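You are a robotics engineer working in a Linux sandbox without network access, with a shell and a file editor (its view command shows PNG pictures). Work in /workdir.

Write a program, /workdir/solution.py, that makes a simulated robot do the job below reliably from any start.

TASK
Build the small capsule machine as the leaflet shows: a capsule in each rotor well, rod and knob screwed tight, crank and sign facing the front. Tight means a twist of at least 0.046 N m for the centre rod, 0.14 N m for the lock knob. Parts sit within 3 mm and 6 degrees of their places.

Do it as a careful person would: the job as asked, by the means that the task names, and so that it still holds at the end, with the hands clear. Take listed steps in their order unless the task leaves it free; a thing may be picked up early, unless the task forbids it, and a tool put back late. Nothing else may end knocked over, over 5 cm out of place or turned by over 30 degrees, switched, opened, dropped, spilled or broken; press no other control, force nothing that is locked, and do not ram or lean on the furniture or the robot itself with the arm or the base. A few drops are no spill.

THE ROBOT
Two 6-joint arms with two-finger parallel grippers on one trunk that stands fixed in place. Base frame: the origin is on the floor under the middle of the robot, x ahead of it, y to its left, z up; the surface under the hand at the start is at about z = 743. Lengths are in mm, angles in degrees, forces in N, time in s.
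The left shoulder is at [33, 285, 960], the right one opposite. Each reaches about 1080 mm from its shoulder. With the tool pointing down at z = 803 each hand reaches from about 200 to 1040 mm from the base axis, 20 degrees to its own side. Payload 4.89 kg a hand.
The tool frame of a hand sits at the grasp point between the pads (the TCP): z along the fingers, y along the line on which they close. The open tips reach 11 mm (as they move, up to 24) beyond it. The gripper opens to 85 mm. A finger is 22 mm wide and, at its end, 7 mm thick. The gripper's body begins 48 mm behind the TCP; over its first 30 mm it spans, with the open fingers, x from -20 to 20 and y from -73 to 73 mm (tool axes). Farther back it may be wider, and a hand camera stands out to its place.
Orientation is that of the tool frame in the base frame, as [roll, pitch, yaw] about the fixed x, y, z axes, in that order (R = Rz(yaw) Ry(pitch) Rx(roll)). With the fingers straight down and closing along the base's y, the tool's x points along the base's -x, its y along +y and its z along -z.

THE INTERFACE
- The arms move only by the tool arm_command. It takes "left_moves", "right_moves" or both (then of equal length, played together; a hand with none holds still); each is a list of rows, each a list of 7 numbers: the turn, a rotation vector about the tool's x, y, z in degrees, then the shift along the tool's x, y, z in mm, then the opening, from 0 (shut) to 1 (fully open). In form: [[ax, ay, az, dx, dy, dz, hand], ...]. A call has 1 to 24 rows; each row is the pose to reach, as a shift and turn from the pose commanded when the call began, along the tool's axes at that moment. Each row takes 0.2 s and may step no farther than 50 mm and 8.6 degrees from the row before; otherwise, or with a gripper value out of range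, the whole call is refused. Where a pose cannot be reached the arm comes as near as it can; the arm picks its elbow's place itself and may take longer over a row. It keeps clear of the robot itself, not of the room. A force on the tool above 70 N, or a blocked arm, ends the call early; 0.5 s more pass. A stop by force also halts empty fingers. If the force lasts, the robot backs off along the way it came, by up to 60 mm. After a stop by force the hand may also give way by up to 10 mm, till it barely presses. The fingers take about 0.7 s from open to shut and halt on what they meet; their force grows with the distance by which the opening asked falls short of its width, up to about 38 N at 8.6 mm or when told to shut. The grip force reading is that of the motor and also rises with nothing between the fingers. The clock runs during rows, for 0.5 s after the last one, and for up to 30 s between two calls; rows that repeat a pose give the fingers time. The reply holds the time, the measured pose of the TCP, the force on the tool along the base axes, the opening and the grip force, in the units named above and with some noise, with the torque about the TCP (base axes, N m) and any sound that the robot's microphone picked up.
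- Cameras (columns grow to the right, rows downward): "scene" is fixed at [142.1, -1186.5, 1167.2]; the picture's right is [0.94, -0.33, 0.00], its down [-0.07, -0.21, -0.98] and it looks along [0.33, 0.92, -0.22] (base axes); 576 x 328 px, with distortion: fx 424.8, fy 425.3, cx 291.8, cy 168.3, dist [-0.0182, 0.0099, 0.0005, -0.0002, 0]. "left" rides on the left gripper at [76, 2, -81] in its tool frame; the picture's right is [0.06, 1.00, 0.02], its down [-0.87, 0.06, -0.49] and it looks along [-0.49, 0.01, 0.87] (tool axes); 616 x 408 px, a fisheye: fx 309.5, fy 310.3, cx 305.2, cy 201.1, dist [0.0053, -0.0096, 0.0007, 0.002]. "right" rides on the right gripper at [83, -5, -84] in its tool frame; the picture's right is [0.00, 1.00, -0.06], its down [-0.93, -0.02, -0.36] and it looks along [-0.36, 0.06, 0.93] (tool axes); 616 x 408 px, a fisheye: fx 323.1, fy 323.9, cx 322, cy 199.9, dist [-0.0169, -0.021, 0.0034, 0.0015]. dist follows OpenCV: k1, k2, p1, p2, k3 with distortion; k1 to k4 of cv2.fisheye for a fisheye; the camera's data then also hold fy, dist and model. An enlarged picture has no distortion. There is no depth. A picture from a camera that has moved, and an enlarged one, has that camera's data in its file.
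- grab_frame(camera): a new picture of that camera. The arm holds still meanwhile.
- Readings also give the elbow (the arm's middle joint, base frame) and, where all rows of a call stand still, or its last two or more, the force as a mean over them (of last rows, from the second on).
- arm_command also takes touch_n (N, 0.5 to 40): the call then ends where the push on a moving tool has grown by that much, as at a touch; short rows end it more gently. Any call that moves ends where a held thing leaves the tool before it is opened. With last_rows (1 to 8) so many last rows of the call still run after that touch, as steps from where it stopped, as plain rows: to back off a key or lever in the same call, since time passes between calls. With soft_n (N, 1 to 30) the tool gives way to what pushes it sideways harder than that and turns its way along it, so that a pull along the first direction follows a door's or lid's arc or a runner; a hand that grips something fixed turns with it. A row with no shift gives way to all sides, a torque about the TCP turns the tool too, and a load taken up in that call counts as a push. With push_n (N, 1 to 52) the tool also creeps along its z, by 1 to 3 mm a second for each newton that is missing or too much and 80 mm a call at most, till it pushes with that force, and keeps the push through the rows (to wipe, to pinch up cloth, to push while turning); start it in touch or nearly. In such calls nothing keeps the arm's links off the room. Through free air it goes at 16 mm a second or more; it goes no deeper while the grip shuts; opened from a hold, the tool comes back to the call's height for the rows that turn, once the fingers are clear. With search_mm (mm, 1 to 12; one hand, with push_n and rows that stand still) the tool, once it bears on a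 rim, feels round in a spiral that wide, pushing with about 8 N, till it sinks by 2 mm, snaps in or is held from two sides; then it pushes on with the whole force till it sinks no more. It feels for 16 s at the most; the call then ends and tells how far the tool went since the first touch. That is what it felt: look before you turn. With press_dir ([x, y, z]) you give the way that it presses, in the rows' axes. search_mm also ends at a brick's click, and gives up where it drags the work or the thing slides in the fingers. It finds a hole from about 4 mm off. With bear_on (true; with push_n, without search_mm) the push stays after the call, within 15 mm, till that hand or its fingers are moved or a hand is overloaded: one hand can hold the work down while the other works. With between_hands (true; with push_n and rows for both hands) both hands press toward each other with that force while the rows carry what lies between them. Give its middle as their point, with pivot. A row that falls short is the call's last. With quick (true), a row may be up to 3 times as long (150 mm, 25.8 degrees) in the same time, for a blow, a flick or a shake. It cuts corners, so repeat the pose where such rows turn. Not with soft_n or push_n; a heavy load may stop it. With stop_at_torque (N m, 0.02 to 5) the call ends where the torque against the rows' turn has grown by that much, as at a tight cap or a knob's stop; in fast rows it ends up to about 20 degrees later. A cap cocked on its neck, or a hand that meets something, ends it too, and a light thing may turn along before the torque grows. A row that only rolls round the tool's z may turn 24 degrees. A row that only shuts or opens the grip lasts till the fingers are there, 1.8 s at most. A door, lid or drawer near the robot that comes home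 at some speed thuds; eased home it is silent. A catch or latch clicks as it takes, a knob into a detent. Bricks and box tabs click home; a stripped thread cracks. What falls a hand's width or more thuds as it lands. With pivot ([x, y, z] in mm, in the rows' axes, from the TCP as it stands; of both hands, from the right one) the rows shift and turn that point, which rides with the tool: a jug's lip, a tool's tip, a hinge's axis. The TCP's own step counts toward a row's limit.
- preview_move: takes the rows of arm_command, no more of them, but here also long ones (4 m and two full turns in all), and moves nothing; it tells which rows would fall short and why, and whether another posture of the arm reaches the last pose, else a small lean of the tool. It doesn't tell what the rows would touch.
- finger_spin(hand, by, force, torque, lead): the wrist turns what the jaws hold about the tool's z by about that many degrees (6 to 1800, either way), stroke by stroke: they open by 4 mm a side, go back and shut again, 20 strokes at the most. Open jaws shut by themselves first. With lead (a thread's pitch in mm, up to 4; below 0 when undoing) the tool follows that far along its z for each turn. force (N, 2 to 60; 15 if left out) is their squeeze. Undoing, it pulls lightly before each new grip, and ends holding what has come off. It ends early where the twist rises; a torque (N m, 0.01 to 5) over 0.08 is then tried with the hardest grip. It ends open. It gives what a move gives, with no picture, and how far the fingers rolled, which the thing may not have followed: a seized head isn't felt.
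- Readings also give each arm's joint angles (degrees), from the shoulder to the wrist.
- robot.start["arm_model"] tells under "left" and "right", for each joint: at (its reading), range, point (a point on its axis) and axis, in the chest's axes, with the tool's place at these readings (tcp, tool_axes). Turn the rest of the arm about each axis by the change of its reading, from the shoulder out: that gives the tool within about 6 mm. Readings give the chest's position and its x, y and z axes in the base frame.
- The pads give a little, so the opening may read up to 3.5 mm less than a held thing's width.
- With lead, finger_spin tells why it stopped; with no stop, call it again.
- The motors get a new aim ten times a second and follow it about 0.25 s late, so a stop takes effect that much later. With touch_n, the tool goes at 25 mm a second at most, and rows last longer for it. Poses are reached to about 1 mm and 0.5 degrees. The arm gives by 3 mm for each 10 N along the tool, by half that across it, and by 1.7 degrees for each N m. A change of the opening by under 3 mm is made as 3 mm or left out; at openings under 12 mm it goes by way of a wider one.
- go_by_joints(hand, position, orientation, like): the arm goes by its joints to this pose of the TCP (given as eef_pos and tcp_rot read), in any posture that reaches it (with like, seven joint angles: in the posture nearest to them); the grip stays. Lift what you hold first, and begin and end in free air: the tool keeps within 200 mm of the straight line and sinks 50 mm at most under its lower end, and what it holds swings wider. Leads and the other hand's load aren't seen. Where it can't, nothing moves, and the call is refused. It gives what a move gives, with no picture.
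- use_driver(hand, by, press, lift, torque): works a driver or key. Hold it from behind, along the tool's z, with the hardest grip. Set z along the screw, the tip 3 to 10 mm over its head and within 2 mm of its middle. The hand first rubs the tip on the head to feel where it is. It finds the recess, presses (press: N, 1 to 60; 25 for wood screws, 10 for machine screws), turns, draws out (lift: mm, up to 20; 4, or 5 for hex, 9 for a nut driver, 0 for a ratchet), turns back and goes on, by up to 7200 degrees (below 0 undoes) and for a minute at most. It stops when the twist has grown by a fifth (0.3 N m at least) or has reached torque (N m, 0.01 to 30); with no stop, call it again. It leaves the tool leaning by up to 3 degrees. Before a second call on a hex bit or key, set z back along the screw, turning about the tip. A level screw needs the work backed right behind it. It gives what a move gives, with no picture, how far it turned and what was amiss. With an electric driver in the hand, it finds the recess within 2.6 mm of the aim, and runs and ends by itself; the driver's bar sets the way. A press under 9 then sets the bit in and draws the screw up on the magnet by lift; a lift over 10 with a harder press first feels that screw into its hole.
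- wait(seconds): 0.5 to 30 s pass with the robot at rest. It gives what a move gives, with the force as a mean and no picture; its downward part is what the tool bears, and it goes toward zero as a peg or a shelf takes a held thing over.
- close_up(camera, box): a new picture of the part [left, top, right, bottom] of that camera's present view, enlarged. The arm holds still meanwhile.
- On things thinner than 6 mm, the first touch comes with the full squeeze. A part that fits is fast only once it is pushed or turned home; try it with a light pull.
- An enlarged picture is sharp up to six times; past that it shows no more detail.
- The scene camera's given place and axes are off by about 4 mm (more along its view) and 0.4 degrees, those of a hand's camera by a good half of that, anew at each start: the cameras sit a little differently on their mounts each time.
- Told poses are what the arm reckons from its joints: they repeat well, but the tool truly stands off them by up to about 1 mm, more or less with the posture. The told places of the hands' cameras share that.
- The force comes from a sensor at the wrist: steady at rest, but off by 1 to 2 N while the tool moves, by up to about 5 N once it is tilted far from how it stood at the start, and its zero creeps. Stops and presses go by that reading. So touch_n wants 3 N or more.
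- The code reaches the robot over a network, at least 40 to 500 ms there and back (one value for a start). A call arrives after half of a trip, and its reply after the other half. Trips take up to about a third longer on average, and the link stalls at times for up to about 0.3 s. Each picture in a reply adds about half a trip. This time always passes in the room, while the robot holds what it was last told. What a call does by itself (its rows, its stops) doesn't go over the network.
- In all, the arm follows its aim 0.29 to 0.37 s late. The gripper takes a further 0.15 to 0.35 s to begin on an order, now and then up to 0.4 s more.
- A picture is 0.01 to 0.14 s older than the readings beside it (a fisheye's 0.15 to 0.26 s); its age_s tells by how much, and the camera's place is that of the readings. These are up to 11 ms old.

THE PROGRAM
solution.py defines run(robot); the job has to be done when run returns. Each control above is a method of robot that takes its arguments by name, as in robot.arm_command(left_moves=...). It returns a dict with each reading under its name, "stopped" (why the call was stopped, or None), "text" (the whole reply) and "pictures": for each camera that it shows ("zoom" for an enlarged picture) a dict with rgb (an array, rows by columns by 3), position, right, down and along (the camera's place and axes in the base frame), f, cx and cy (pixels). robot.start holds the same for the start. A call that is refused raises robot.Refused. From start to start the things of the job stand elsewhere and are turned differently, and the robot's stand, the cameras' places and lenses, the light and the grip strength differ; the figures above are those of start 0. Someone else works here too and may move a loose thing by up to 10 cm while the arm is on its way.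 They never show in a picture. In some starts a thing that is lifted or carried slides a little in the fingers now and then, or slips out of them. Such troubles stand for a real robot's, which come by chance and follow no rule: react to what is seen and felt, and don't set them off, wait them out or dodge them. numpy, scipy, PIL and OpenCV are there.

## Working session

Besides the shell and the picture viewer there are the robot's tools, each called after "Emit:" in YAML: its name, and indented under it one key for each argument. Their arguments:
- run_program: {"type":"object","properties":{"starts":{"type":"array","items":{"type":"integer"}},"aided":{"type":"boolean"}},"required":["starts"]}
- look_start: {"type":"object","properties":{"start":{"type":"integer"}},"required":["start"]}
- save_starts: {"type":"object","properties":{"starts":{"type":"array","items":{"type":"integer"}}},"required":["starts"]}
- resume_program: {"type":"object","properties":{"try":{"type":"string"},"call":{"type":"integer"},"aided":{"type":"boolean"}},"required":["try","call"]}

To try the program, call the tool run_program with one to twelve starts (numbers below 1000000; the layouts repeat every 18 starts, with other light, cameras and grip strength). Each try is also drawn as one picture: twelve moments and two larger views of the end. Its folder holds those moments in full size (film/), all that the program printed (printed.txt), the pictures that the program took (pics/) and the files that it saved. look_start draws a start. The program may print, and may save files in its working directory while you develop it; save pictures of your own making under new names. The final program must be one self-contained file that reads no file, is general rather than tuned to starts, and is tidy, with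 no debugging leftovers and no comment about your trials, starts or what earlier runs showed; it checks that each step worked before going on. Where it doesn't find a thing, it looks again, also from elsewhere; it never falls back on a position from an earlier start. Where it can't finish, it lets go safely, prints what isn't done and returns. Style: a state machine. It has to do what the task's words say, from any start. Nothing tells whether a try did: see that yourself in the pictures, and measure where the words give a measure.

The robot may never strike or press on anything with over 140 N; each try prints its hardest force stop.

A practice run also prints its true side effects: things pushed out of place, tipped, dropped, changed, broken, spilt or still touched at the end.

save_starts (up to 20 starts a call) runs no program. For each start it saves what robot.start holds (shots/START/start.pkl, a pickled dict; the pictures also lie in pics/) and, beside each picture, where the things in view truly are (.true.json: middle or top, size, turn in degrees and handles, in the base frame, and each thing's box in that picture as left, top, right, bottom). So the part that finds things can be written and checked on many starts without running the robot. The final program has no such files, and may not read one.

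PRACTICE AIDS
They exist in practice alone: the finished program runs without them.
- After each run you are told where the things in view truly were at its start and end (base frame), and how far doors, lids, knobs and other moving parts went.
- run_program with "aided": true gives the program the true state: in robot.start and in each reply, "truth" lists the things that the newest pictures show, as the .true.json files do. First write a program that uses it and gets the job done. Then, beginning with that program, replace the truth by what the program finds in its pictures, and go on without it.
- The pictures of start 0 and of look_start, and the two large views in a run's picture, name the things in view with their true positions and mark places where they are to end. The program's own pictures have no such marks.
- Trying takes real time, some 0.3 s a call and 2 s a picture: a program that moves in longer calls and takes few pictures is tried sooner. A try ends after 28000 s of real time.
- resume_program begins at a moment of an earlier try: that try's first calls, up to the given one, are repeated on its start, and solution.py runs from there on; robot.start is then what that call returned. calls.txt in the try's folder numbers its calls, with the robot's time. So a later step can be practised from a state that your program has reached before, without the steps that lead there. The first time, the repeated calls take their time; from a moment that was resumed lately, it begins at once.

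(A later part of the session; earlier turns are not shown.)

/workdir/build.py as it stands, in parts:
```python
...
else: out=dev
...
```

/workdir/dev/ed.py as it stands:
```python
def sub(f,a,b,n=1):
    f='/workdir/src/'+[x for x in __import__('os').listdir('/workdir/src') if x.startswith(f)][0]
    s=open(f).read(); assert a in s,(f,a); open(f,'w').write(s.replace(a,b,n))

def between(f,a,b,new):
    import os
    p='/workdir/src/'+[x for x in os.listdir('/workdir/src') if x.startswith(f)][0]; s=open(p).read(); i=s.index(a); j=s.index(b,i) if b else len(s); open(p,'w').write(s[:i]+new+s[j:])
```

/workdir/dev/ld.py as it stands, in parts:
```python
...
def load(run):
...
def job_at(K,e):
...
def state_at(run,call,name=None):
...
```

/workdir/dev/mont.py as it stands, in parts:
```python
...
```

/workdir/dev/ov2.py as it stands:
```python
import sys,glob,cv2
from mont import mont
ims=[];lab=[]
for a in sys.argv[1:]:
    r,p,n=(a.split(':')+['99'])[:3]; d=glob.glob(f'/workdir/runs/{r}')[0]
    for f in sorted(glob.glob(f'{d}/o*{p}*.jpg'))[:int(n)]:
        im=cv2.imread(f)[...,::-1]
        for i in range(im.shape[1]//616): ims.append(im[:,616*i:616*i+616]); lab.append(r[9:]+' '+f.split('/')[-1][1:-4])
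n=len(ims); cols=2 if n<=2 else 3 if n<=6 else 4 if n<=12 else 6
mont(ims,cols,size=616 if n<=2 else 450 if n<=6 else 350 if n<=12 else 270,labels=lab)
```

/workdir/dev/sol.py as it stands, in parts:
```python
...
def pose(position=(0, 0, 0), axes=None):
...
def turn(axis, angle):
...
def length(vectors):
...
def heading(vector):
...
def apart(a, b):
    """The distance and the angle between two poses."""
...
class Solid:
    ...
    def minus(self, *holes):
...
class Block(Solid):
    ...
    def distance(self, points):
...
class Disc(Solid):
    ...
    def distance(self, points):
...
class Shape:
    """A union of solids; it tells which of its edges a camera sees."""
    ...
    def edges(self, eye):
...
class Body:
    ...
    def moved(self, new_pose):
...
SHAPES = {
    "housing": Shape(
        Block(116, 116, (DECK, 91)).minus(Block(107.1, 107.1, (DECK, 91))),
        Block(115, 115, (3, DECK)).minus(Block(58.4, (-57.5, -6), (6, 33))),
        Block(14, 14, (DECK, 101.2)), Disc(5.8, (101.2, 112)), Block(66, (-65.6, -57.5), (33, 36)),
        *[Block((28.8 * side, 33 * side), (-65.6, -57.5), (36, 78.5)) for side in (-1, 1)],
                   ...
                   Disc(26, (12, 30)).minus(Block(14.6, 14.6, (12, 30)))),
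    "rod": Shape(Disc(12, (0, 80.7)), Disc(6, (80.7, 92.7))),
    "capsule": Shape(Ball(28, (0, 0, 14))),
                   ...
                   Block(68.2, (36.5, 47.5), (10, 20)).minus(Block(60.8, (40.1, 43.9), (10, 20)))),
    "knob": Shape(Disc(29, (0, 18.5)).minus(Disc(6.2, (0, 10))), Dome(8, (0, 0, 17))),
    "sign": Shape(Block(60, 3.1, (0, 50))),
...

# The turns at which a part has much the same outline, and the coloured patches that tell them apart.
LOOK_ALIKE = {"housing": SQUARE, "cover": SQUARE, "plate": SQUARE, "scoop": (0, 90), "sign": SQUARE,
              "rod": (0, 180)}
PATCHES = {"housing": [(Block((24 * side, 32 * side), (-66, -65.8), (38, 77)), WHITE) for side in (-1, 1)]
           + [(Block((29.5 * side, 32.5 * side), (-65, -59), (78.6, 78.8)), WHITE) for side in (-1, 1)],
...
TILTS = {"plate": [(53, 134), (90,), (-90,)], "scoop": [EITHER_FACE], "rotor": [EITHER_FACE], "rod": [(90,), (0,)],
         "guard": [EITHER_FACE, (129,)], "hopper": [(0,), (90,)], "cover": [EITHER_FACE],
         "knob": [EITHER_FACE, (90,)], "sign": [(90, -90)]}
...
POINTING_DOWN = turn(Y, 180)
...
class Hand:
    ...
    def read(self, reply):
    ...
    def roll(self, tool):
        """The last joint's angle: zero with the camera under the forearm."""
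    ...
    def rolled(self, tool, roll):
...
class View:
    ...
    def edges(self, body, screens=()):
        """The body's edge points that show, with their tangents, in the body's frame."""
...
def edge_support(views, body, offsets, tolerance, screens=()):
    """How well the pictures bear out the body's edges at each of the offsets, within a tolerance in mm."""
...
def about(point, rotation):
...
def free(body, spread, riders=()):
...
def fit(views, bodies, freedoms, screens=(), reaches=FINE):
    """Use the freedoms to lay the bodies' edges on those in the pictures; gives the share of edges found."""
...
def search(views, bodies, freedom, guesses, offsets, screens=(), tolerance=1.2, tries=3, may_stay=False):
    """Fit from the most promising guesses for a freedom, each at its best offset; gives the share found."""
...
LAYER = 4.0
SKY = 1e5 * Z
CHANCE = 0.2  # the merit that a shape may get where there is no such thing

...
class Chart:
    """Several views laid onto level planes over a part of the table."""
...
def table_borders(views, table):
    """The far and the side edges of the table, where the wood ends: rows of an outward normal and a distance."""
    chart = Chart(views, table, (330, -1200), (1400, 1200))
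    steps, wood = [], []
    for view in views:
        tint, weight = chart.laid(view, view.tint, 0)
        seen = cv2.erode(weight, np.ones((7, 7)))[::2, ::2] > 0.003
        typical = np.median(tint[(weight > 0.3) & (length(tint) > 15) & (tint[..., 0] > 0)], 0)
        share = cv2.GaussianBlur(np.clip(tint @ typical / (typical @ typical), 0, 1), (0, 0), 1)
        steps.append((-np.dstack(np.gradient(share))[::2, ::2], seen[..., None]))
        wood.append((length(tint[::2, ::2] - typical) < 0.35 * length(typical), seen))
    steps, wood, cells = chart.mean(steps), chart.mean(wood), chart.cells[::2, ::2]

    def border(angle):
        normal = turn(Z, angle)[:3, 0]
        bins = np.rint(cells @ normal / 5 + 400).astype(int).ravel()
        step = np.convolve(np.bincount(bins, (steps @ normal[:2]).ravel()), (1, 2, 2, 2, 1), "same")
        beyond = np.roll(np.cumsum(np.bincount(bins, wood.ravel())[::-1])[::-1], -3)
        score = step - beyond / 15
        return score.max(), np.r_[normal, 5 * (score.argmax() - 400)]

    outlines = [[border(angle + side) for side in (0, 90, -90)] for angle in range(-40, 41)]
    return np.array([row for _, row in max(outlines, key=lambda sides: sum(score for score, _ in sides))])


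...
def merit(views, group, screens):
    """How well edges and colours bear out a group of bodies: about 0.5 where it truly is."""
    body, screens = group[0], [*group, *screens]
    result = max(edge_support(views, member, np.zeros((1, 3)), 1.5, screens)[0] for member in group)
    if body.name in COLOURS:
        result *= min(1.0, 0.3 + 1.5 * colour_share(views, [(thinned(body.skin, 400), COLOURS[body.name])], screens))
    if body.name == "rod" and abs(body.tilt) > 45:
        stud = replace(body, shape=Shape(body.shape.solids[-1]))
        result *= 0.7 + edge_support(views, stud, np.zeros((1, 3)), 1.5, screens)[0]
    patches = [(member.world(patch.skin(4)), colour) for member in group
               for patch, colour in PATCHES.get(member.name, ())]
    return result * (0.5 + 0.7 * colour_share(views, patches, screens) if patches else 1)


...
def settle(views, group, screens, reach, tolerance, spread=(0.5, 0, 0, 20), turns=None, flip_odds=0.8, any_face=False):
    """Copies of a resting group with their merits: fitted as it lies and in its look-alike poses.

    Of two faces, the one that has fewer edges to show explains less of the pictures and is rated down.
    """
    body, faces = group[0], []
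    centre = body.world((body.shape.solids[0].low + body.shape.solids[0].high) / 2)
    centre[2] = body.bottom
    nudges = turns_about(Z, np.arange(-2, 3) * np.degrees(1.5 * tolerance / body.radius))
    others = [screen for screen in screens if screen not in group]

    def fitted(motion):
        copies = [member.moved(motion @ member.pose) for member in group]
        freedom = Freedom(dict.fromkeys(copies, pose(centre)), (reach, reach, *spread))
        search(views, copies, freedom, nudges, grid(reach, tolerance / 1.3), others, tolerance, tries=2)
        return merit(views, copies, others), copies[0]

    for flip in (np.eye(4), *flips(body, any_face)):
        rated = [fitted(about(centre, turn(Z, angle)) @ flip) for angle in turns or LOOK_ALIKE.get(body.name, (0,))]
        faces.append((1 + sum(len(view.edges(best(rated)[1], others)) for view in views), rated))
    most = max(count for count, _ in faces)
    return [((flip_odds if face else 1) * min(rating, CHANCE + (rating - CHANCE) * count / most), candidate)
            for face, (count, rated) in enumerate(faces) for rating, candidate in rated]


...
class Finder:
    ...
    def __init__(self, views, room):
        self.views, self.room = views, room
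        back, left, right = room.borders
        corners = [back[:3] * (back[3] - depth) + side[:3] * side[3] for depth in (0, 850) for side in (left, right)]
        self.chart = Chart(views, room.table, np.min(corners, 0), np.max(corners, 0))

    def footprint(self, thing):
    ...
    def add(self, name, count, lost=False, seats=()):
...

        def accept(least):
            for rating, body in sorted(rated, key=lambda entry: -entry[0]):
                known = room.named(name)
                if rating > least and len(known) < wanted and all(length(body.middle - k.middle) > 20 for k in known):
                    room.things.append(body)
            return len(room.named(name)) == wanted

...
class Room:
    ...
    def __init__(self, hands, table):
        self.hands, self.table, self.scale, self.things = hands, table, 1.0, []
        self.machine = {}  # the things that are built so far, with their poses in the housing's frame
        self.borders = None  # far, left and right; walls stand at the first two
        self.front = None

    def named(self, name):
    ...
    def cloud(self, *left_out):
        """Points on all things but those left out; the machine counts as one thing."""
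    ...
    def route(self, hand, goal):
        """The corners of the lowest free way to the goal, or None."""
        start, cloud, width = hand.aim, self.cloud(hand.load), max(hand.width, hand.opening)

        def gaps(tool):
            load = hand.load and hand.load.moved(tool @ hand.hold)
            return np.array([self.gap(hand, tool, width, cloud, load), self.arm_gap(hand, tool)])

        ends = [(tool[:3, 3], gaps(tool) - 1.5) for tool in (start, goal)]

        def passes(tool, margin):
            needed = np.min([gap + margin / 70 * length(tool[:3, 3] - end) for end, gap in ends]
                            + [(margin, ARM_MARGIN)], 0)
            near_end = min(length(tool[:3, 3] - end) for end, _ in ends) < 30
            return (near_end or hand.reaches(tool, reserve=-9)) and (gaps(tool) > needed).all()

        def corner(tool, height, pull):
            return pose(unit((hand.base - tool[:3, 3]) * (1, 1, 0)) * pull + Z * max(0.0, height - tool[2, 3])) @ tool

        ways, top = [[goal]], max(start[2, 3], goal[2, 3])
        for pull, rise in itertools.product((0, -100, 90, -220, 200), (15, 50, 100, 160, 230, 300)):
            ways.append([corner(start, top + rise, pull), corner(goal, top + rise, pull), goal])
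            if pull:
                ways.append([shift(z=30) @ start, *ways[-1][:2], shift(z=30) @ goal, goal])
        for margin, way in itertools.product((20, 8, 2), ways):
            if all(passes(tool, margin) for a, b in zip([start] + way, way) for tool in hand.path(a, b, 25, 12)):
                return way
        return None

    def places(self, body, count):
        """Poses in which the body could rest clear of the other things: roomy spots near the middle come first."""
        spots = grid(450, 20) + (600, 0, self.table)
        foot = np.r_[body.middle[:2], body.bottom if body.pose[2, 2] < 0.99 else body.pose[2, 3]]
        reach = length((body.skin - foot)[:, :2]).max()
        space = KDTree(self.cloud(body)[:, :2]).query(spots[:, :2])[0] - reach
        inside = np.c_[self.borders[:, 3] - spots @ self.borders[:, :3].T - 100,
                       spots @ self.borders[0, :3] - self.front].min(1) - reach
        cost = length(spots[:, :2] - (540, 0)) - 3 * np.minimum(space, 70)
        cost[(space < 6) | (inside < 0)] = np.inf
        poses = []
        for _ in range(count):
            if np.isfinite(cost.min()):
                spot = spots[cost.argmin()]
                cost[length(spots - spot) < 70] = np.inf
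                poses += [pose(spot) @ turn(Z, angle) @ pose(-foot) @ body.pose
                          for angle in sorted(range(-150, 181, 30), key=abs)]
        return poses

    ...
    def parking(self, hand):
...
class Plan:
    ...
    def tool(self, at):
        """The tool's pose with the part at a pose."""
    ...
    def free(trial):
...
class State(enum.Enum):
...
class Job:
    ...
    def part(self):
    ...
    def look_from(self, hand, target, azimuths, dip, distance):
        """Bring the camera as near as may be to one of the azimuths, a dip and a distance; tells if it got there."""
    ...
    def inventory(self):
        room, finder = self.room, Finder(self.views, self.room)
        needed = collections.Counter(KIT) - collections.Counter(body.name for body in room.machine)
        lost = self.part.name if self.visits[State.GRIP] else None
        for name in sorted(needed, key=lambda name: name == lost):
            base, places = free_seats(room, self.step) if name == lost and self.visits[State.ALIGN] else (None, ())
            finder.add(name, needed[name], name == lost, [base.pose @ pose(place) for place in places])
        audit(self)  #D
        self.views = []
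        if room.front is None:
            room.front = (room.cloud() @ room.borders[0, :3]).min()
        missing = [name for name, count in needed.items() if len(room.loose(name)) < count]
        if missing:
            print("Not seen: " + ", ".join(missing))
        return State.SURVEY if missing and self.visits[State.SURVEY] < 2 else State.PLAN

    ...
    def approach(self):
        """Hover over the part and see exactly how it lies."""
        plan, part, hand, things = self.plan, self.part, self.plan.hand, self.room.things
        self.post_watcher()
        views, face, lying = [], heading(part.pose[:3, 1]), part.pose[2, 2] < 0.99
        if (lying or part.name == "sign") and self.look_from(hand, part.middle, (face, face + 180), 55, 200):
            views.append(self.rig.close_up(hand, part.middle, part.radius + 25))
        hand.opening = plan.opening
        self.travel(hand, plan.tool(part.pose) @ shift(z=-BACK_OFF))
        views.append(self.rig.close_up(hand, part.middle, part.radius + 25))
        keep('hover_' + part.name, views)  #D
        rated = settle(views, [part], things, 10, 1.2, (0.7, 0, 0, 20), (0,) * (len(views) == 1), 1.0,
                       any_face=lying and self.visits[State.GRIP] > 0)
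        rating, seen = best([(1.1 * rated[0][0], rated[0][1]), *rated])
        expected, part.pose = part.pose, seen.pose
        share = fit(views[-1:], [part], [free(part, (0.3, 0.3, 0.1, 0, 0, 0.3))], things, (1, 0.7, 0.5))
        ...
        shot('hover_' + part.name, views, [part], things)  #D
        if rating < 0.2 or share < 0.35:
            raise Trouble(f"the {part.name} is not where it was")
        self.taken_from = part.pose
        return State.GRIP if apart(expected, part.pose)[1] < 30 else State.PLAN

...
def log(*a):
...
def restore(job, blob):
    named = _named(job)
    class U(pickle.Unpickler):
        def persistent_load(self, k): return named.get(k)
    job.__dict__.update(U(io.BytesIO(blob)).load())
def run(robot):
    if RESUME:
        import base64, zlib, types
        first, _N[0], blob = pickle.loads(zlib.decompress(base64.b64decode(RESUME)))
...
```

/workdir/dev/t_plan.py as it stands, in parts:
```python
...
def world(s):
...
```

```bash
cd /workdir/dev && export OMP_NUM_THREADS=1 && python3 - <<'E'
from ed import *
sub('f_','''        for margin, way in itertools.product((20, 8, 2), ways):''','''        for tool, lean in itertools.product((start, goal), (45, 90)):
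            outward = turn(Z, heading(tool[:3, 3] - hand.base)) @ turn(Y, -lean) @ POINTING_DOWN
            ways.append([hand.rolled(pose(tool[:3, 3]) @ outward, hand.roll(tool)), goal])
        for margin, way in itertools.product((20, 8, 2), ways):''')
# table front
sub('f_','''        self.borders = None  # far, left and right; walls stand at the first two
        self.front = None
''','''        self.borders = None  # far, left, right and near; walls stand at the first two
        self.misses = []  # things that a close look did not bear out
''')
sub('f_','''        inside = np.c_[self.borders[:, 3] - spots @ self.borders[:, :3].T - 100,
                       spots @ self.borders[0, :3] - self.front].min(1) - reach
''','''        inside = (self.borders[:, 3] - spots @ self.borders[:, :3].T - (100, 100, 100, 30)).min(1) - reach
''')
sub('g_','''        if room.front is None:
            room.front = (room.cloud() @ room.borders[0, :3]).min()
''','')
sub('e_','''    """The far and the side edges of the table, where the wood ends: rows of an outward normal and a distance."""''',
'''    """The edges of the table, where the wood ends: rows of an outward normal and a distance."""''')
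sub('e_','''    return np.array([row for _, row in max(outlines, key=lambda sides: sum(score for score, _ in sides))])
''','''    far, left, right = (row for _, row in max(outlines, key=lambda sides: sum(score for score, _ in sides)))
    return np.array([far, left, right, (0, 0, 0, TABLE_DEPTH) - far])
''')
sub('e_','''SKY = 1e5 * Z
''','''TABLE_DEPTH = 700.0
SKY = 1e5 * Z
''')
sub('e_','''        back, left, right = room.borders
        corners = [back[:3] * (back[3] - depth) + side[:3] * side[3] for depth in (0, 850) for side in (left, right)]
        self.chart = Chart(views, room.table, np.min(corners, 0), np.max(corners, 0))
''','''        far, left, right, near = room.borders[:, :3] * room.borders[:, 3:]
        corners = [end + side for end in (far, near) for side in (left, right)]
        self.chart = Chart(views, room.table, np.min(corners, 0) - 50 * X, np.max(corners, 0))
''')
sub('e_','''        def accept(least):
            for rating, body in sorted(rated, key=lambda entry: -entry[0]):''','''        def promise(entry):
            rating, body = entry
            return rating * 0.6 ** sum(miss.name == name and length(miss.middle - body.middle) < 20
                                       and abs(miss.pose[2, 2] - body.pose[2, 2]) < 0.3 for miss in room.misses)

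        def accept(least):
            for rating, body in sorted(rated, key=promise, reverse=True):''')
sub('g_','''        if rating < 0.2 or share < 0.35:
            raise''','''        if rating < 0.2 or share < 0.35:
            self.room.misses.append(part.moved(expected))
            part.pose = expected
            raise''')
sub('z_','''    job.__dict__.update(U(io.BytesIO(blob)).load())
''','''    job.__dict__.update(U(io.BytesIO(blob)).load())
    r = job.room; r.__dict__.setdefault('misses', [])
    if r.borders is not None and len(r.borders) == 3: r.borders = np.vstack([r.borders, (0, 0, 0, 700) - r.borders[0]])
''')
E
grep -n "front\b" *.py | grep -v "^sol.py" | cut -c1-220; cd .. && python3 build.py && cd dev && cat > t19.py <<'E'
from t11 import *
job,K=state_at('017_start7',126,'RECOVER'); room=job.room; h=room.hands[0]
print(room.route(h,room.parking(h)))
K=load('017_start8'); ims=[]
for e in K:
    if e['tag'] in('hover_rod','over_rod') and e['call'] in (85,127,140):
        job,views=job_at(K,e)
        ims+=[cv2.resize(v.rgb,(616,616))[::-1,::-1][:,150:450] for v in views]
cv2.imwrite('../pics/m.png',(255*(np.hstack(ims)/255)**.6)[...,::-1])
E
python3 t19.py
```

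```text
m1.py:5:print(tri(p,F,('h_top',59,296),('h_side',93,423),('h_f45',331,480),('h_front',579,365)))
m1.py:6:print(tri(p,F,('h_top',330,62),('h_side',154,132),('h_f45',39,220),('h_front',57,365)))
m1.py:7:print(tri(p,F,('h_side',301,282),('h_f45',325,256),('h_front',341,236)))
m1.py:8:print(tri(p,F,('h_side',301,245),('h_f45',325,216),('h_front',342,189)))
m1.py:9:p['H']=float(tri(p,F,('h_top',59,296),('h_side',93,423),('h_f45',331,480),('h_front',579,365))[2]); p['D']=p['H']-6
m2.py:4:print('rail top outer front',tri(p,F,('h_front',462,419),('h_f45',231,452),('h_front2',450,495)), tri(p,F,('h_front',173,419),('h_f45',76,314),('h_front2',186,494)))
m2.py:5:print('lip top inner front',tri(p,F,('h_front',416,425),('h_f45',205,436),('h_front2',410,498)))
m2.py:6:print('ledge bottom front',tri(p,F,('h_front',439,529),('h_f45',244,535),('h_front2',431,528)))
m2.py:7:print('foot',tri(p,F,('h_front',504,558),('h_f45',324,614),('h_side',152,556)))
m2.py:8:print('stud',tri(p,F,('h_front',316,134),('h_f45',326,159),('h_side',327,198),('h_top',313,314)))
m2.py:9:for n,o in dict(openbl=('h_front',215,550),openbr=('h_front',410,550),railtopback=('h_front',177,402),railtopback_in=('h_front',195,402),ledgeback=('h_front',300,498),seam=('h_front',150,502)).items(): print(n,on
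m3.py:33:run('N',['sg_side','sg_top','sg_front'],nb,dict(nw=59.,nt=3.),[597,-250,743.3,101],['nw','nt'])
m4.py:4:for k,d in r2.items(): W[k]=V(d,'left' if k in('own','front','rails') else 'right')
m4.py:12:for k in ('front','rails'):
m4.py:16:    if k=='front': print('floor front',onp(q,F,(k,230,328),1,-56.7,460),'bottom',onp(q,F,(k,230,337),1,-56.7,460),'back',onp(q,F,(k,230,266),2,3.5,460))
m4.py:18:   ('hand_front',0,[(159,376),(143,375),(131,364),(124,305),(85,290),(85,178),(150,145),(138,50),(335,358),(352,345),(352,285),(383,262),(362,152),(225,250)]),
t14.py:20:    room.borders=table_borders([View(job.rig.robot.start['pictures'][h.name],h,job.rig.hands) for h in job.rig.hands],743); room.front=(room.cloud()@room.borders[0,:3]).min()
t14.py:44:                if b.distance(room.cloud(part))>2 and b.middle@room.borders[0,:3]>room.front: break
t9.py:5:    room.borders=table_borders([View(job.rig.robot.start['pictures'][h.name],h,job.rig.hands) for h in job.rig.hands],743); room.front=(room.cloud()@room.borders[0,:3]).min()
t_plan.py:20:    room.borders=table_borders([View(job.rig.robot.start['pictures'][h.name],h,job.rig.hands) for h in job.rig.hands],743); room.front=(room.cloud()@room.borders[0,:3]).min()
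[array([[  -0.62,   -0.46,    0.63,  665.32],
       [  -0.75,    0.58,   -0.32,  113.44],
       [  -0.21,   -0.67,   -0.71, 1010.67],
       [   0.  ,    0.  ,    0.  ,    1.  ]]), array([[  -0.91,   -0.42,    0.  ,  380.13],
       [  -0.42,    0.91,    0.  ,  420.08],
       [  -0.  ,   -0.  ,   -1.  , 1068.53],
       [   0.  ,    0.  ,    0.  ,    1.  ]])][ WARN:0@1.027] global loadsave.cpp:1063 imwrite_ Unsupported depth image for selected encoder is fallbacked to CV_8U.
```

View /workdir/pics/m.png

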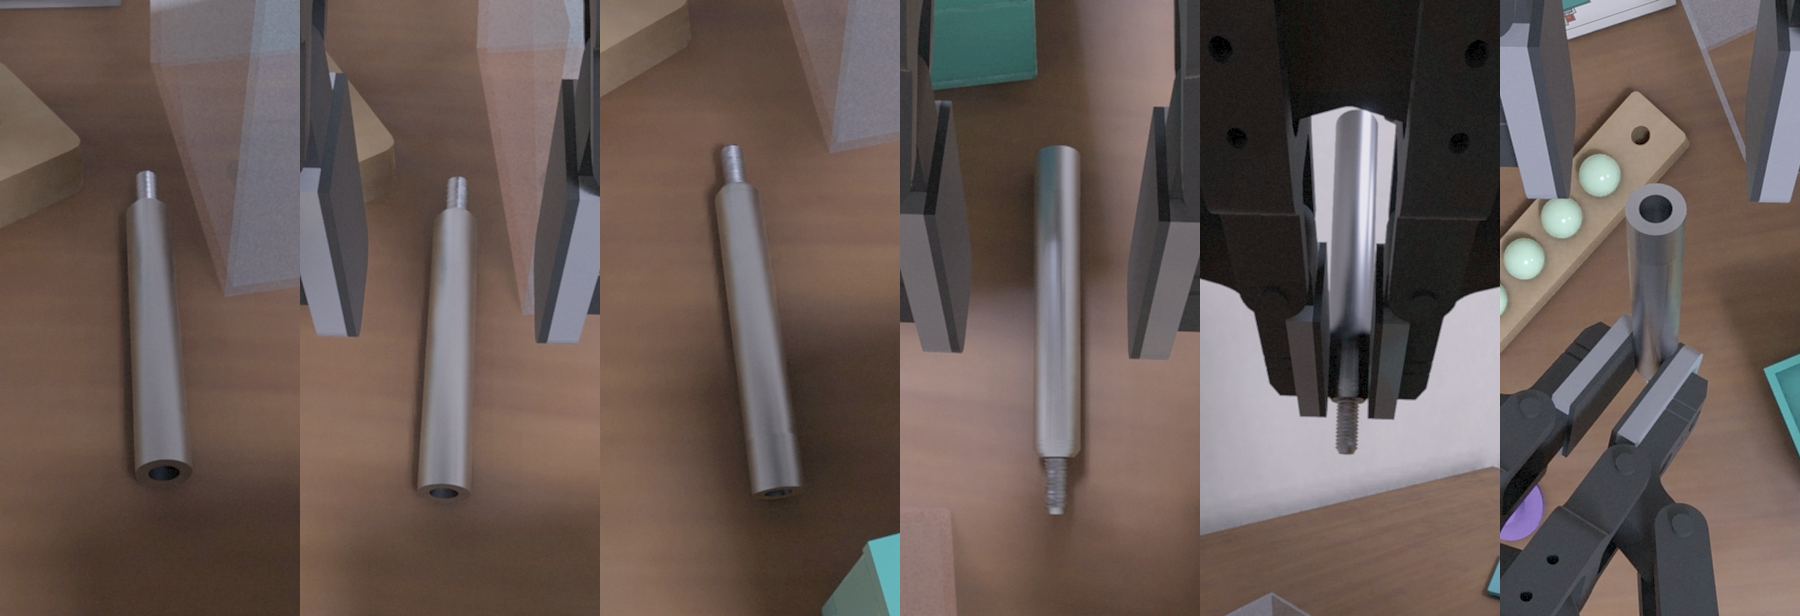

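```bash
cd /workdir/dev && export OMP_NUM_THREADS=1 && python3 - <<'E'
from ed import *
sub('b_','''Shape(Disc(12, (0, 80.7)), Disc(6, (80.7, 92.7)))''','''Shape(Disc(12, (0, 80.7)).minus(Disc(6.6, (0, 12))), Disc(5.6, (80.7, 92.7)))''')
sub('e_','''        stud = replace(body, shape=Shape(body.shape.solids[-1]))
        result *= 0.7 + edge_support(views, stud, np.zeros((1, 3)), 1.5, screens)[0]
''','''        result *= 0.6 + min(edge_support(views, replace(body, shape=end), np.zeros((1, 3)), 1.0, screens)[0]
                            for end in ROD_ENDS)
''')
sub('b_','''# The turns at which a part has much the same outline, and the coloured patches that tell them apart.''','''# The turns at which a part has much the same outline, and the ends and coloured patches that tell them apart.''')
sub('b_','''PATCHES = {''','''ROD_ENDS = Shape(Disc(12, (0, 12))), Shape(SHAPES["rod"].solids[1])
PATCHES = {''')
sub('e_','''        rated = [fitted(about(centre, turn(Z, angle)) @ flip) for angle in turns or LOOK_ALIKE.get(body.name, (0,))]
''','''        tipped = abs(body.pose[2, 2]) > 0.99 > abs((flip @ body.pose)[2, 2])
        angles = range(0, 360, 20) if tipped else turns or LOOK_ALIKE.get(body.name, (0,))
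        rated = [fitted(about(centre, turn(Z, angle)) @ flip) for angle in angles]
''')
sub('g_','''        views, face, lying = [], heading(part.pose[:3, 1]), part.pose[2, 2] < 0.99
        if (lying or part.name == "sign") and self.look_from(hand, part.middle, (face, face + 180), 55, 200):
''','''        views, face, fallen = [], heading(part.pose[:3, 1]), part.name in TILTS and self.visits[State.RECOVER] > 0
        doubtful = fallen or part.pose[2, 2] < 0.99 or part.name == "sign"
        if doubtful and self.look_from(hand, part.middle, (face, face + 180), 55, 200):
''')
sub('g_','''(0,) * (len(views) == 1), 1.0,
                       any_face=lying and self.visits[State.GRIP] > 0)''','''(0,) * (len(views) == 1), 1.0, fallen)''')
E
cd .. && python3 build.py && cd dev && cat > t17.py <<'E'
from ld import *
import sol,sys
sol.log=lambda *a:None
for a in sys.argv[1:]:
  r,cs=a.split(':'); K=load(r)
  for e in K:
    if e['tag'].startswith('hover_') and (str(e['call']) in cs.split(',') or e['tag'][6:] in cs.split(',')):
        job,views=job_at(K,e); part=job.part; t=time.time()
        rated=settle(views,[part],job.room.things,10,1.2,(0.7,0,0,20),(),1.0,True)
        top=sorted(rated[1:],key=lambda x:-x[0])[:3]
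        print(r,e['call'],part.name,len(views),' '.join(f'{m:.2f}@{b.tilt:.0f}/{heading(b.pose[:3,0]):.0f}' for m,b in [rated[0]]+top),f'{time.time()-t:.0f}s')
E
python3 t17.py 016_start7:157,66,91 017_start8:85,127,58 > /tmp/a.txt & python3 t17.py 017_start7:66,39,108,151,178,224,243; wait; cat /tmp/a.txt
```

```text
017_start7 39 rod 1 0.43@-0/96 0.43@-0/-83 0.12@90/-102 0.09@90/-78 1s
017_start7 66 rod 2 0.39@90/168 0.28@0/-16 0.27@90/-12 0.24@0/173 1s
017_start7 108 knob 1 0.51@-0/28 0.46@180/-144 0.33@90/-85 0.31@90/-95 1s
017_start7 151 knob 1 0.40@-0/22 0.39@-180/-161 0.28@90/42 0.27@90/93 1s
017_start7 178 knob 1 0.50@-0/-10 0.45@180/168 0.29@90/-107 0.29@90/-72 1s
017_start7 224 knob 1 0.29@-0/167 0.40@90/-54 0.40@90/-55 0.36@90/126 1s
017_start7 243 knob 1 0.33@0/-39 0.40@90/-54 0.38@90/-50 0.35@90/126 1s
016_start7 66 rod 2 0.32@90/45 0.28@-0/-133 0.25@-0/37 0.22@90/-135 1s
016_start7 91 rod 2 0.36@90/51 0.25@90/-135 0.14@-0/51 0.14@-0/-132 0s
016_start7 157 rod 2 0.25@90/-12 0.41@90/168 0.26@0/-17 0.18@0/174 1s
017_start8 58 rod 1 0.40@0/103 0.40@0/-77 0.12@90/-63 0.12@90/-74 1s
017_start8 85 rod 2 0.52@90/86 0.30@90/-93 0.28@-0/86 0.27@0/-93 1s
017_start8 127 rod 2 0.30@90/-91 0.38@90/89 0.30@0/88 0.30@-0/-93 1s
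```

```bash
cd /workdir/dev && python3 ov2.py 017_start7:121_over 017_start7:151_hover 017_start7:178_hover
```

```text
(no output)
```

View /workdir/pics/m.png

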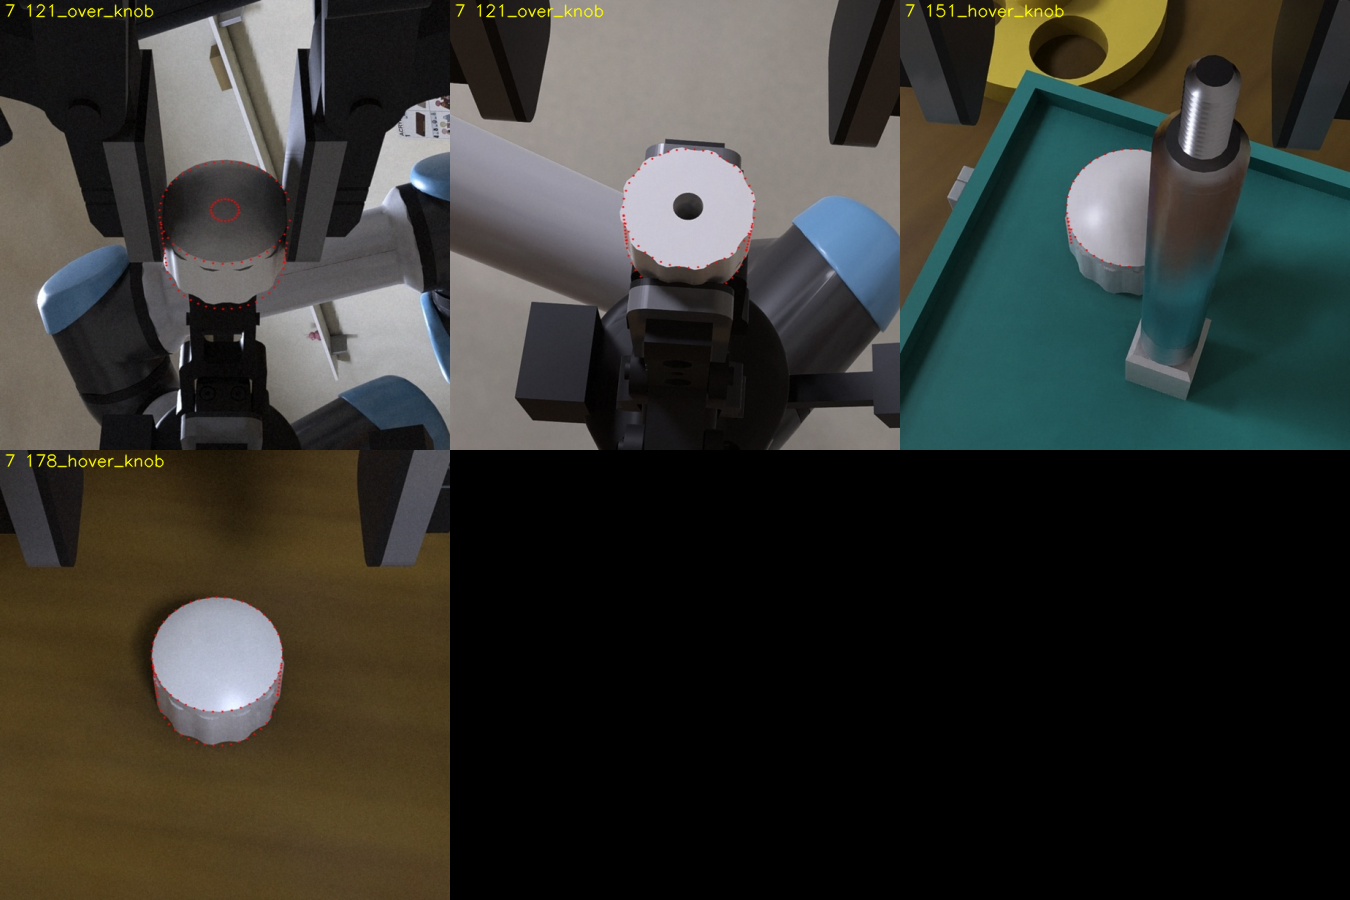

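```bash
cd /workdir/dev && export OMP_NUM_THREADS=1 && sed -i 's/; room.front=(room.cloud()@room.borders\[0,:3\]).min()//; s/b.middle@room.borders\[0,:3\]>room.front/b.middle@room.borders[3,:3]<room.borders[3,3]-30/' t14.py t9.py t_plan.py && python3 - <<'E'
from ed import *
between('e_','''    if body.name == "rod" and abs''','''    patches = [(member''','''    marks = [replace(body, shape=mark) for mark in TELLTALES.get(body.name, ()) if body.pose[2, 2] < 0.7]
    result *= 0.6 + min((edge_support(views, mark, np.zeros((1, 3)), 1.0, screens)[0] for mark in marks
                         if any(len(view.edges(mark, screens)) >= 12 for view in views)), default=0.4)
''')
sub('b_','''ROD_ENDS = Shape(Disc(12, (0, 12))), Shape(SHAPES["rod"].solids[1])''','''TELLTALES = {"rod": [Shape(Disc(12, (0, 12))), Shape(Disc(5.6, (80.7, 92.7)))], "knob": [Shape(Disc(6.6, (0, 0.5)))]}''')
sub('b_','and the ends and coloured patches that','and the small shapes and coloured patches that')
sub('b_','Disc(6.2, (0, 10))','Disc(6.6, (0, 10))')
E
cd .. && python3 build.py && cd dev && python3 t17.py 016_start7:157 017_start8:85,127 > /tmp/a.txt & sleep 3; cd /workdir/dev;  python3 t17.py 017_start7:66,108,151,178,224,243; wait; cat /tmp/a.txt; python3 - <<'E'
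from ld import *
K=load('017_start7'); e=[e for e in K if e['tag']=='over_knob'][0]; job,views=job_at(K,e); p=job.part
for f in (0,180):
    b=p.moved(about(p.world((0,0,9.25)),turn(p.pose[:3,0],f))@p.pose); fit(views[1:],[b],[free(b,(2,2,2))]); print(b.pose[2,2], merit(views[1:],[b],[]))
E
```

```text
017_start7 66 rod 2 0.39@90/168 0.28@0/-16 0.27@90/-12 0.24@0/173 1s
017_start7 108 knob 1 0.51@-0/28 0.33@90/-85 0.31@90/-95 0.30@90/20 1s
017_start7 151 knob 1 0.40@-0/22 0.28@90/42 0.27@90/93 0.26@90/31 1s
017_start7 178 knob 1 0.50@-0/-10 0.29@90/-107 0.29@90/-72 0.29@90/-72 1s
017_start7 224 knob 1 0.29@-0/167 0.40@90/-54 0.40@90/-55 0.29@90/-123 1s
017_start7 243 knob 1 0.33@0/-39 0.40@90/-54 0.38@90/-50 0.35@90/-61 1s
016_start7 157 rod 2 0.25@90/-12 0.41@90/168 0.26@0/-17 0.18@0/174 1s
017_start8 85 rod 2 0.52@90/86 0.30@90/-93 0.28@-0/86 0.27@0/-93 1s
017_start8 127 rod 2 0.30@90/-91 0.38@90/89 0.30@0/88 0.30@-0/-93 1s
0.337094744917938 0.4379504504504505
-0.33709474497132524 0.5417303240740742
```

```bash
cd /workdir && python3 build.py && cat > dev/ok.py <<'E'
"""ok.py RUNPREFIX: troubles and twist per run"""
import sys,glob,re
for d in sorted(glob.glob(f'/workdir/runs/{sys.argv[1]}*')):
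    L=open(d+'/log.txt').read().split('\n'); out=[]
    for i,l in enumerate(L):
        w=l.split()
        if 'TROUBLE' in l or ' search ' in l or 'heard: thud' in l or 'crack' in l or 'Traceback' in l: out.append(w[0]+' '+' '.join(w[3:])[:70])
        if ' plan ' in l and ' seat ' not in l: out.append(w[0]+' move '+w[4])
    tw=[]; prev=None
    for l in L:
        if re.search(r'r twist ',l): prev=l.split()[4]
        elif 'RELEASE' in l and prev: tw.append(prev); prev=None
    hov=min((max(float(x) for x in re.search(r'hover \((.*?)\)',l)[1].split()),l.split()[0]) for l in L if 'r hover' in l)
    sh=min((float(re.search(r'\) (\S+)',l)[1]),l.split()[0]) for l in L if 'r hover' in l)
    se=min((float(l.split()[5]),l.split()[4]) for l in L if 'SEATED' in l)
    print(d[-8:],'tw',tw,'hov',hov,sh,'seat',se,'|',' | '.join(out),'|',L[-2].split('r ',1)[1][:60])
E
```

```text
(no output)
```

Emit:
run_program:
  starts: [108,109,110,111,112,113]

```text
start 108: the program ran to its end; ended at 1093 s after 325 calls; force stops 0; side effects: none; picture: runs/018_start108/film.png
truly, at the start (base frame, mm): machine housing middle [626.0, -64.0, 796.0], turned -172.0 degrees; prize scoop middle [486.0, 14.0, 754.0], turned -174.0 degrees; coin plate middle [577.0, -168.0, 752.0], turned -23.0 degrees; capsule rotor middle [488.0, 135.0, 757.0], turned 47.0 degrees; mini capsule middle [701.0, 225.0, 764.0], turned -170.0 degrees; mini capsule middle [701.0, 190.0, 764.0], turned 7.0 degrees; mini capsule middle [700.0, 155.0, 764.0], turned 157.0 degrees; mini capsule middle [700.0, 119.0, 764.0], turned -67.0 degrees; rotor guard middle [490.0, 325.0, 753.0], turned 116.0 degrees; capsule hopper middle [740.0, -195.0, 783.0], turned -71.0 degrees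; hopper cover middle [633.0, -345.0, 754.0], turned 165.0 degrees; header sign middle [431.0, -257.0, 770.0], turned 61.0 degrees; centre rod middle [700.0, 84.0, 791.0], turned -56.0 degrees; lock knob middle [515.0, 243.0, 753.0], turned 104.0 degrees; capsule holder middle [701.0, 160.0, 751.0], turned -91.0 degrees; slotted holder middle [450.0, -223.0, 751.0], turned -119.0 degrees
truly, at the end (base frame, mm): machine housing middle [627.0, -61.0, 796.0], turned -173.0 degrees; prize scoop middle [622.0, -26.0, 759.0], turned -173.0 degrees; coin plate middle [619.0, -1.0, 801.0], turned -173.0 degrees; capsule rotor middle [627.0, -65.0, 836.0], turned 7.0 degrees; mini capsule middle [632.0, -93.0, 835.0], turned 178.0 degrees; mini capsule middle [624.0, -37.0, 835.0], turned -9.0 degrees; mini capsule middle [656.0, -61.0, 835.0], turned -141.0 degrees; mini capsule middle [599.0, -69.0, 835.0], turned -58.0 degrees; rotor guard middle [627.0, -65.0, 859.0], turned 72.0 degrees; capsule hopper middle [627.0, -65.0, 861.0], turned -83.0 degrees; hopper cover middle [627.0, -65.0, 905.0], turned -173.0 degrees; header sign middle [632.0, -104.0, 927.0], turned -173.0 degrees; centre rod middle [627.0, -65.0, 882.0], turned -58.0 degrees; lock knob middle [627.0, -65.0, 925.0], turned 10.0 degrees; slotted holder middle [450.0, -223.0, 751.0], turned -119.0 degrees
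The machine is built.

start 109: the program ran to its end; ended at 1110 s after 334 calls; force stops 1, the hardest at 70 N; side effects: none; picture: runs/018_start109/film.png
truly, at the start (base frame, mm): machine housing middle [560.0, 70.0, 795.0], turned 131.0 degrees; prize scoop middle [467.0, -95.0, 751.0], turned -166.0 degrees; coin plate middle [762.0, -239.0, 748.0], turned 141.0 degrees; capsule rotor middle [415.0, 230.0, 754.0], turned -99.0 degrees; mini capsule middle [647.0, 405.0, 753.0], turned 62.0 degrees; mini capsule middle [578.0, 321.0, 761.0], turned 93.0 degrees; mini capsule middle [579.0, 284.0, 761.0], turned -137.0 degrees; mini capsule middle [579.0, 246.0, 761.0], turned 174.0 degrees; rotor guard middle [706.0, 184.0, 749.0], turned 43.0 degrees; capsule hopper middle [781.0, 3.0, 781.0], turned -176.0 degrees; hopper cover middle [837.0, -128.0, 750.0], turned 105.0 degrees; header sign middle [597.0, -250.0, 768.0], turned 101.0 degrees; centre rod middle [580.0, 209.0, 789.0], turned 73.0 degrees; lock knob middle [507.0, 458.0, 750.0], turned -77.0 degrees; slotted holder middle [589.0, -209.0, 747.0], turned -79.0 degrees; capsule holder middle [578.0, 290.0, 747.0], turned -89.0 degrees
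truly, at the end (base frame, mm): machine housing middle [582.0, 38.0, 795.0], turned -143.0 degrees; prize scoop middle [559.0, 70.0, 756.0], turned -144.0 degrees; coin plate middle [543.0, 90.0, 800.0], turned -143.0 degrees; capsule rotor middle [585.0, 35.0, 838.0], turned -144.0 degrees; mini capsule middle [561.0, 18.0, 837.0], turned 65.0 degrees; mini capsule middle [610.0, 54.0, 837.0], turned 95.0 degrees; mini capsule middle [568.0, 61.0, 837.0], turned -90.0 degrees; mini capsule middle [603.0, 12.0, 837.0], turned 131.0 degrees; rotor guard middle [584.0, 35.0, 862.0], turned 29.0 degrees; capsule hopper middle [585.0, 35.0, 865.0], turned -143.0 degrees; hopper cover middle [585.0, 35.0, 911.0], turned -143.0 degrees; header sign middle [610.0, 3.0, 935.0], turned -143.0 degrees; centre rod middle [585.0, 35.0, 887.0], turned 26.0 degrees; lock knob middle [585.0, 35.0, 932.0], turned 25.0 degrees; capsule holder middle [579.0, 290.0, 747.0], turned -89.0 degrees; slotted holder middle [590.0, -209.0, 747.0], turned -79.0 degrees
The machine is built.

start 110: the program ran to its end; ended at 1121 s after 333 calls; force stops 0; side effects: none; picture: runs/018_start110/film.png
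truly, at the start (base frame, mm): machine housing middle [699.0, -69.0, 786.0], turned 119.0 degrees; prize scoop middle [529.0, 369.0, 744.0], turned -126.0 degrees; coin plate middle [530.0, -19.0, 741.0], turned 39.0 degrees; capsule rotor middle [543.0, 107.0, 747.0], turned -34.0 degrees; mini capsule middle [748.0, 295.0, 746.0], turned -61.0 degrees; mini capsule middle [829.0, 196.0, 754.0], turned -64.0 degrees; mini capsule middle [814.0, 163.0, 754.0], turned 123.0 degrees; mini capsule middle [800.0, 130.0, 754.0], turned 75.0 degrees; rotor guard middle [439.0, -125.0, 742.0], turned 125.0 degrees; capsule hopper middle [636.0, -218.0, 773.0], turned 147.0 degrees; hopper cover middle [488.0, -438.0, 743.0], turned 29.0 degrees; header sign middle [401.0, -297.0, 760.0], turned 82.0 degrees; centre rod middle [786.0, 97.0, 781.0], turned -158.0 degrees; lock knob middle [652.0, 343.0, 743.0], turned 131.0 degrees; slotted holder middle [406.0, -258.0, 740.0], turned -98.0 degrees
truly, at the end (base frame, mm): machine housing middle [678.0, -46.0, 786.0], turned 164.0 degrees; prize scoop middle [689.0, -11.0, 749.0], turned 164.0 degrees; coin plate middle [696.0, 14.0, 791.0], turned 164.0 degrees; capsule rotor middle [678.0, -49.0, 827.0], turned -106.0 degrees; mini capsule middle [686.0, -21.0, 826.0], turned -160.0 degrees; mini capsule middle [649.0, -41.0, 826.0], turned -95.0 degrees; mini capsule middle [705.0, -57.0, 826.0], turned 96.0 degrees; mini capsule middle [669.0, -77.0, 826.0], turned -6.0 degrees; rotor guard middle [678.0, -49.0, 851.0], turned 123.0 degrees; capsule hopper middle [678.0, -50.0, 853.0], turned 164.0 degrees; hopper cover middle [678.0, -50.0, 898.0], turned 164.0 degrees; header sign middle [667.0, -88.0, 921.0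], turned 164.0 degrees; centre rod middle [677.0, -49.0, 875.0], turned 139.0 degrees; lock knob middle [677.0, -49.0, 918.0], turned -15.0 degrees; slotted holder middle [406.0, -258.0, 740.0], turned -98.0 degrees
The machine is built.

start 111: the program ran to its end; ended at 1003 s after 334 calls; force stops 0; side effects: none; picture: runs/018_start111/film.png
truly, at the start (base frame, mm): machine housing middle [606.0, -125.0, 788.0], turned 120.0 degrees; prize scoop middle [352.0, -79.0, 745.0], turned 119.0 degrees; coin plate middle [443.0, -225.0, 742.0], turned 151.0 degrees; capsule rotor middle [434.0, 59.0, 748.0], turned -96.0 degrees; mini capsule middle [616.0, 172.0, 755.0], turned 130.0 degrees; mini capsule middle [607.0, 137.0, 755.0], turned 78.0 degrees; mini capsule middle [597.0, 102.0, 755.0], turned 100.0 degrees; mini capsule middle [587.0, 67.0, 755.0], turned -22.0 degrees; rotor guard middle [480.0, -71.0, 743.0], turned -171.0 degrees; capsule hopper middle [585.0, -308.0, 774.0], turned -140.0 degrees; hopper cover middle [511.0, -488.0, 744.0], turned -36.0 degrees; header sign middle [337.0, -526.0, 761.0], turned 75.0 degrees; centre rod middle [578.0, 31.0, 782.0], turned 104.0 degrees; lock knob middle [508.0, 234.0, 743.0], turned -74.0 degrees; capsule holder middle [598.0, 108.0, 741.0], turned -105.0 degrees; leaflet middle [810.0, 172.0, 871.0], turned -91.0 degrees
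truly, at the end (base frame, mm): machine housing middle [616.0, -120.0, 788.0], turned 50.0 degrees; prize scoop middle [644.0, -143.0, 750.0], turned -130.0 degrees; coin plate middle [664.0, -160.0, 793.0], turned 50.0 degrees; capsule rotor middle [613.0, -117.0, 830.0], turned -130.0 degrees; mini capsule middle [636.0, -136.0, 829.0], turned 79.0 degrees; mini capsule middle [591.0, -98.0, 829.0], turned 94.0 degrees; mini capsule middle [633.0, -95.0, 829.0], turned 100.0 degrees; mini capsule middle [594.0, -140.0, 829.0], turned -18.0 degrees; rotor guard middle [613.0, -117.0, 854.0], turned 167.0 degrees; capsule hopper middle [612.0, -117.0, 856.0], turned -130.0 degrees; hopper cover middle [613.0, -117.0, 902.0], turned 49.0 degrees; header sign middle [582.0, -90.0, 925.0], turned 50.0 degrees; centre rod middle [613.0, -117.0, 878.0], turned 3.0 degrees; lock knob middle [613.0, -117.0, 922.0], turned 93.0 degrees; slotted holder middle [348.0, -487.0, 741.0], turned -105.0 degrees; capsule holder middle [598.0, 106.0, 741.0], turned -105.0 degrees
The machine is built.

start 112: the program ran to its end; ended at 1107 s after 376 calls; force stops 0; side effects: none; picture: runs/018_start112/film.png
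truly, at the start (base frame, mm): machine housing middle [701.0, -184.0, 799.0], turned -41.0 degrees; prize scoop middle [569.0, 272.0, 757.0], turned -128.0 degrees; coin plate middle [509.0, -207.0, 755.0], turned 27.0 degrees; capsule rotor middle [499.0, 46.0, 760.0], turned -101.0 degrees; mini capsule middle [675.0, 96.0, 767.0], turned 110.0 degrees; mini capsule middle [678.0, 60.0, 767.0], turned -62.0 degrees; mini capsule middle [681.0, 25.0, 767.0], turned -28.0 degrees; mini capsule middle [684.0, -11.0, 767.0], turned -73.0 degrees; rotor guard middle [624.0, -321.0, 756.0], turned 135.0 degrees; capsule hopper middle [492.0, -91.0, 786.0], turned -87.0 degrees; hopper cover middle [717.0, -435.0, 756.0], turned -48.0 degrees; header sign middle [459.0, -449.0, 773.0], turned 86.0 degrees; centre rod middle [687.0, -46.0, 794.0], turned -86.0 degrees; lock knob middle [580.0, 117.0, 756.0], turned -97.0 degrees; slotted holder middle [462.0, -410.0, 754.0], turned -94.0 degrees; capsule holder middle [680.0, 30.0, 754.0], turned -85.0 degrees
truly, at the end (base frame, mm): machine housing middle [762.0, -198.0, 799.0], turned -41.0 degrees; prize scoop middle [738.0, -225.0, 762.0], turned 139.0 degrees; coin plate middle [722.0, -244.0, 804.0], turned -41.0 degrees; capsule rotor middle [765.0, -195.0, 840.0], turned -131.0 degrees; mini capsule middle [746.0, -218.0, 839.0], turned 114.0 degrees; mini capsule middle [784.0, -174.0, 839.0], turned -77.0 degrees; mini capsule middle [743.0, -176.0, 839.0], turned -79.0 degrees; mini capsule middle [787.0, -215.0, 839.0], turned -161.0 degrees; rotor guard middle [765.0, -195.0, 863.0], turned 152.0 degrees; capsule hopper middle [765.0, -196.0, 865.0], turned -131.0 degrees; hopper cover middle [764.0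, -196.0, 910.0], turned -41.0 degrees; header sign middle [790.0, -166.0, 932.0], turned -41.0 degrees; lock knob middle [765.0, -195.0, 930.0], turned -99.0 degrees; slotted holder middle [462.0, -410.0, 754.0], turned -94.0 degrees
The machine is built.

start 113: the program ran to its end; ended at 1014 s after 349 calls; force stops 0; side effects: none; picture: runs/018_start113/film.png
truly, at the start (base frame, mm): machine housing middle [686.0, -163.0, 797.0], turned -68.0 degrees; prize scoop middle [708.0, 127.0, 753.0], turned 102.0 degrees; coin plate middle [791.0, -507.0, 751.0], turned -24.0 degrees; capsule rotor middle [477.0, -600.0, 756.0], turned -69.0 degrees; mini capsule middle [825.0, 125.0, 764.0], turned -140.0 degrees; mini capsule middle [812.0, 90.0, 764.0], turned 112.0 degrees; mini capsule middle [798.0, 55.0, 764.0], turned -144.0 degrees; mini capsule middle [784.0, 21.0, 764.0], turned -144.0 degrees; rotor guard middle [501.0, -144.0, 752.0], turned -162.0 degrees; capsule hopper middle [622.0, -342.0, 783.0], turned -170.0 degrees; hopper cover middle [511.0, 2.0, 753.0], turned -80.0 degrees; header sign middle [459.0, -358.0, 770.0], turned 127.0 degrees; centre rod middle [770.0, -14.0, 792.0], turned -39.0 degrees; lock knob middle [749.0, 230.0, 752.0], turned -90.0 degrees; slotted holder middle [435.0, -325.0, 750.0], turned -53.0 degrees; capsule holder middle [800.0, 61.0, 750.0], turned -112.0 degrees
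truly, at the end (base frame, mm): machine housing middle [660.0, -139.0, 797.0], turned 171.0 degrees; prize scoop middle [666.0, -102.0, 758.0], turned -9.0 degrees; coin plate middle [670.0, -76.0, 802.0], turned 171.0 degrees; capsule rotor middle [659.0, -143.0, 840.0], turned -9.0 degrees; mini capsule middle [689.0, -148.0, 839.0], turned -151.0 degrees; mini capsule middle [630.0, -138.0, 839.0], turned 69.0 degrees; mini capsule middle [654.0, -174.0, 839.0], turned -93.0 degrees; mini capsule middle [664.0, -112.0, 839.0], turned -102.0 degrees; rotor guard middle [659.0, -143.0, 865.0], turned -163.0 degrees; capsule hopper middle [659.0, -143.0, 867.0], turned 171.0 degrees; hopper cover middle [659.0, -143.0, 914.0], turned 171.0 degrees; header sign middle [653.0, -184.0, 937.0], turned 171.0 degrees; centre rod middle [659.0, -143.0, 889.0], turned -24.0 degrees; lock knob middle [659.0, -143.0, 935.0], turned 30.0 degrees; slotted holder middle [435.0, -325.0, 750.0], turned -53.0 degrees
APPROACH: the housing is not where it was
The machine is built.
```

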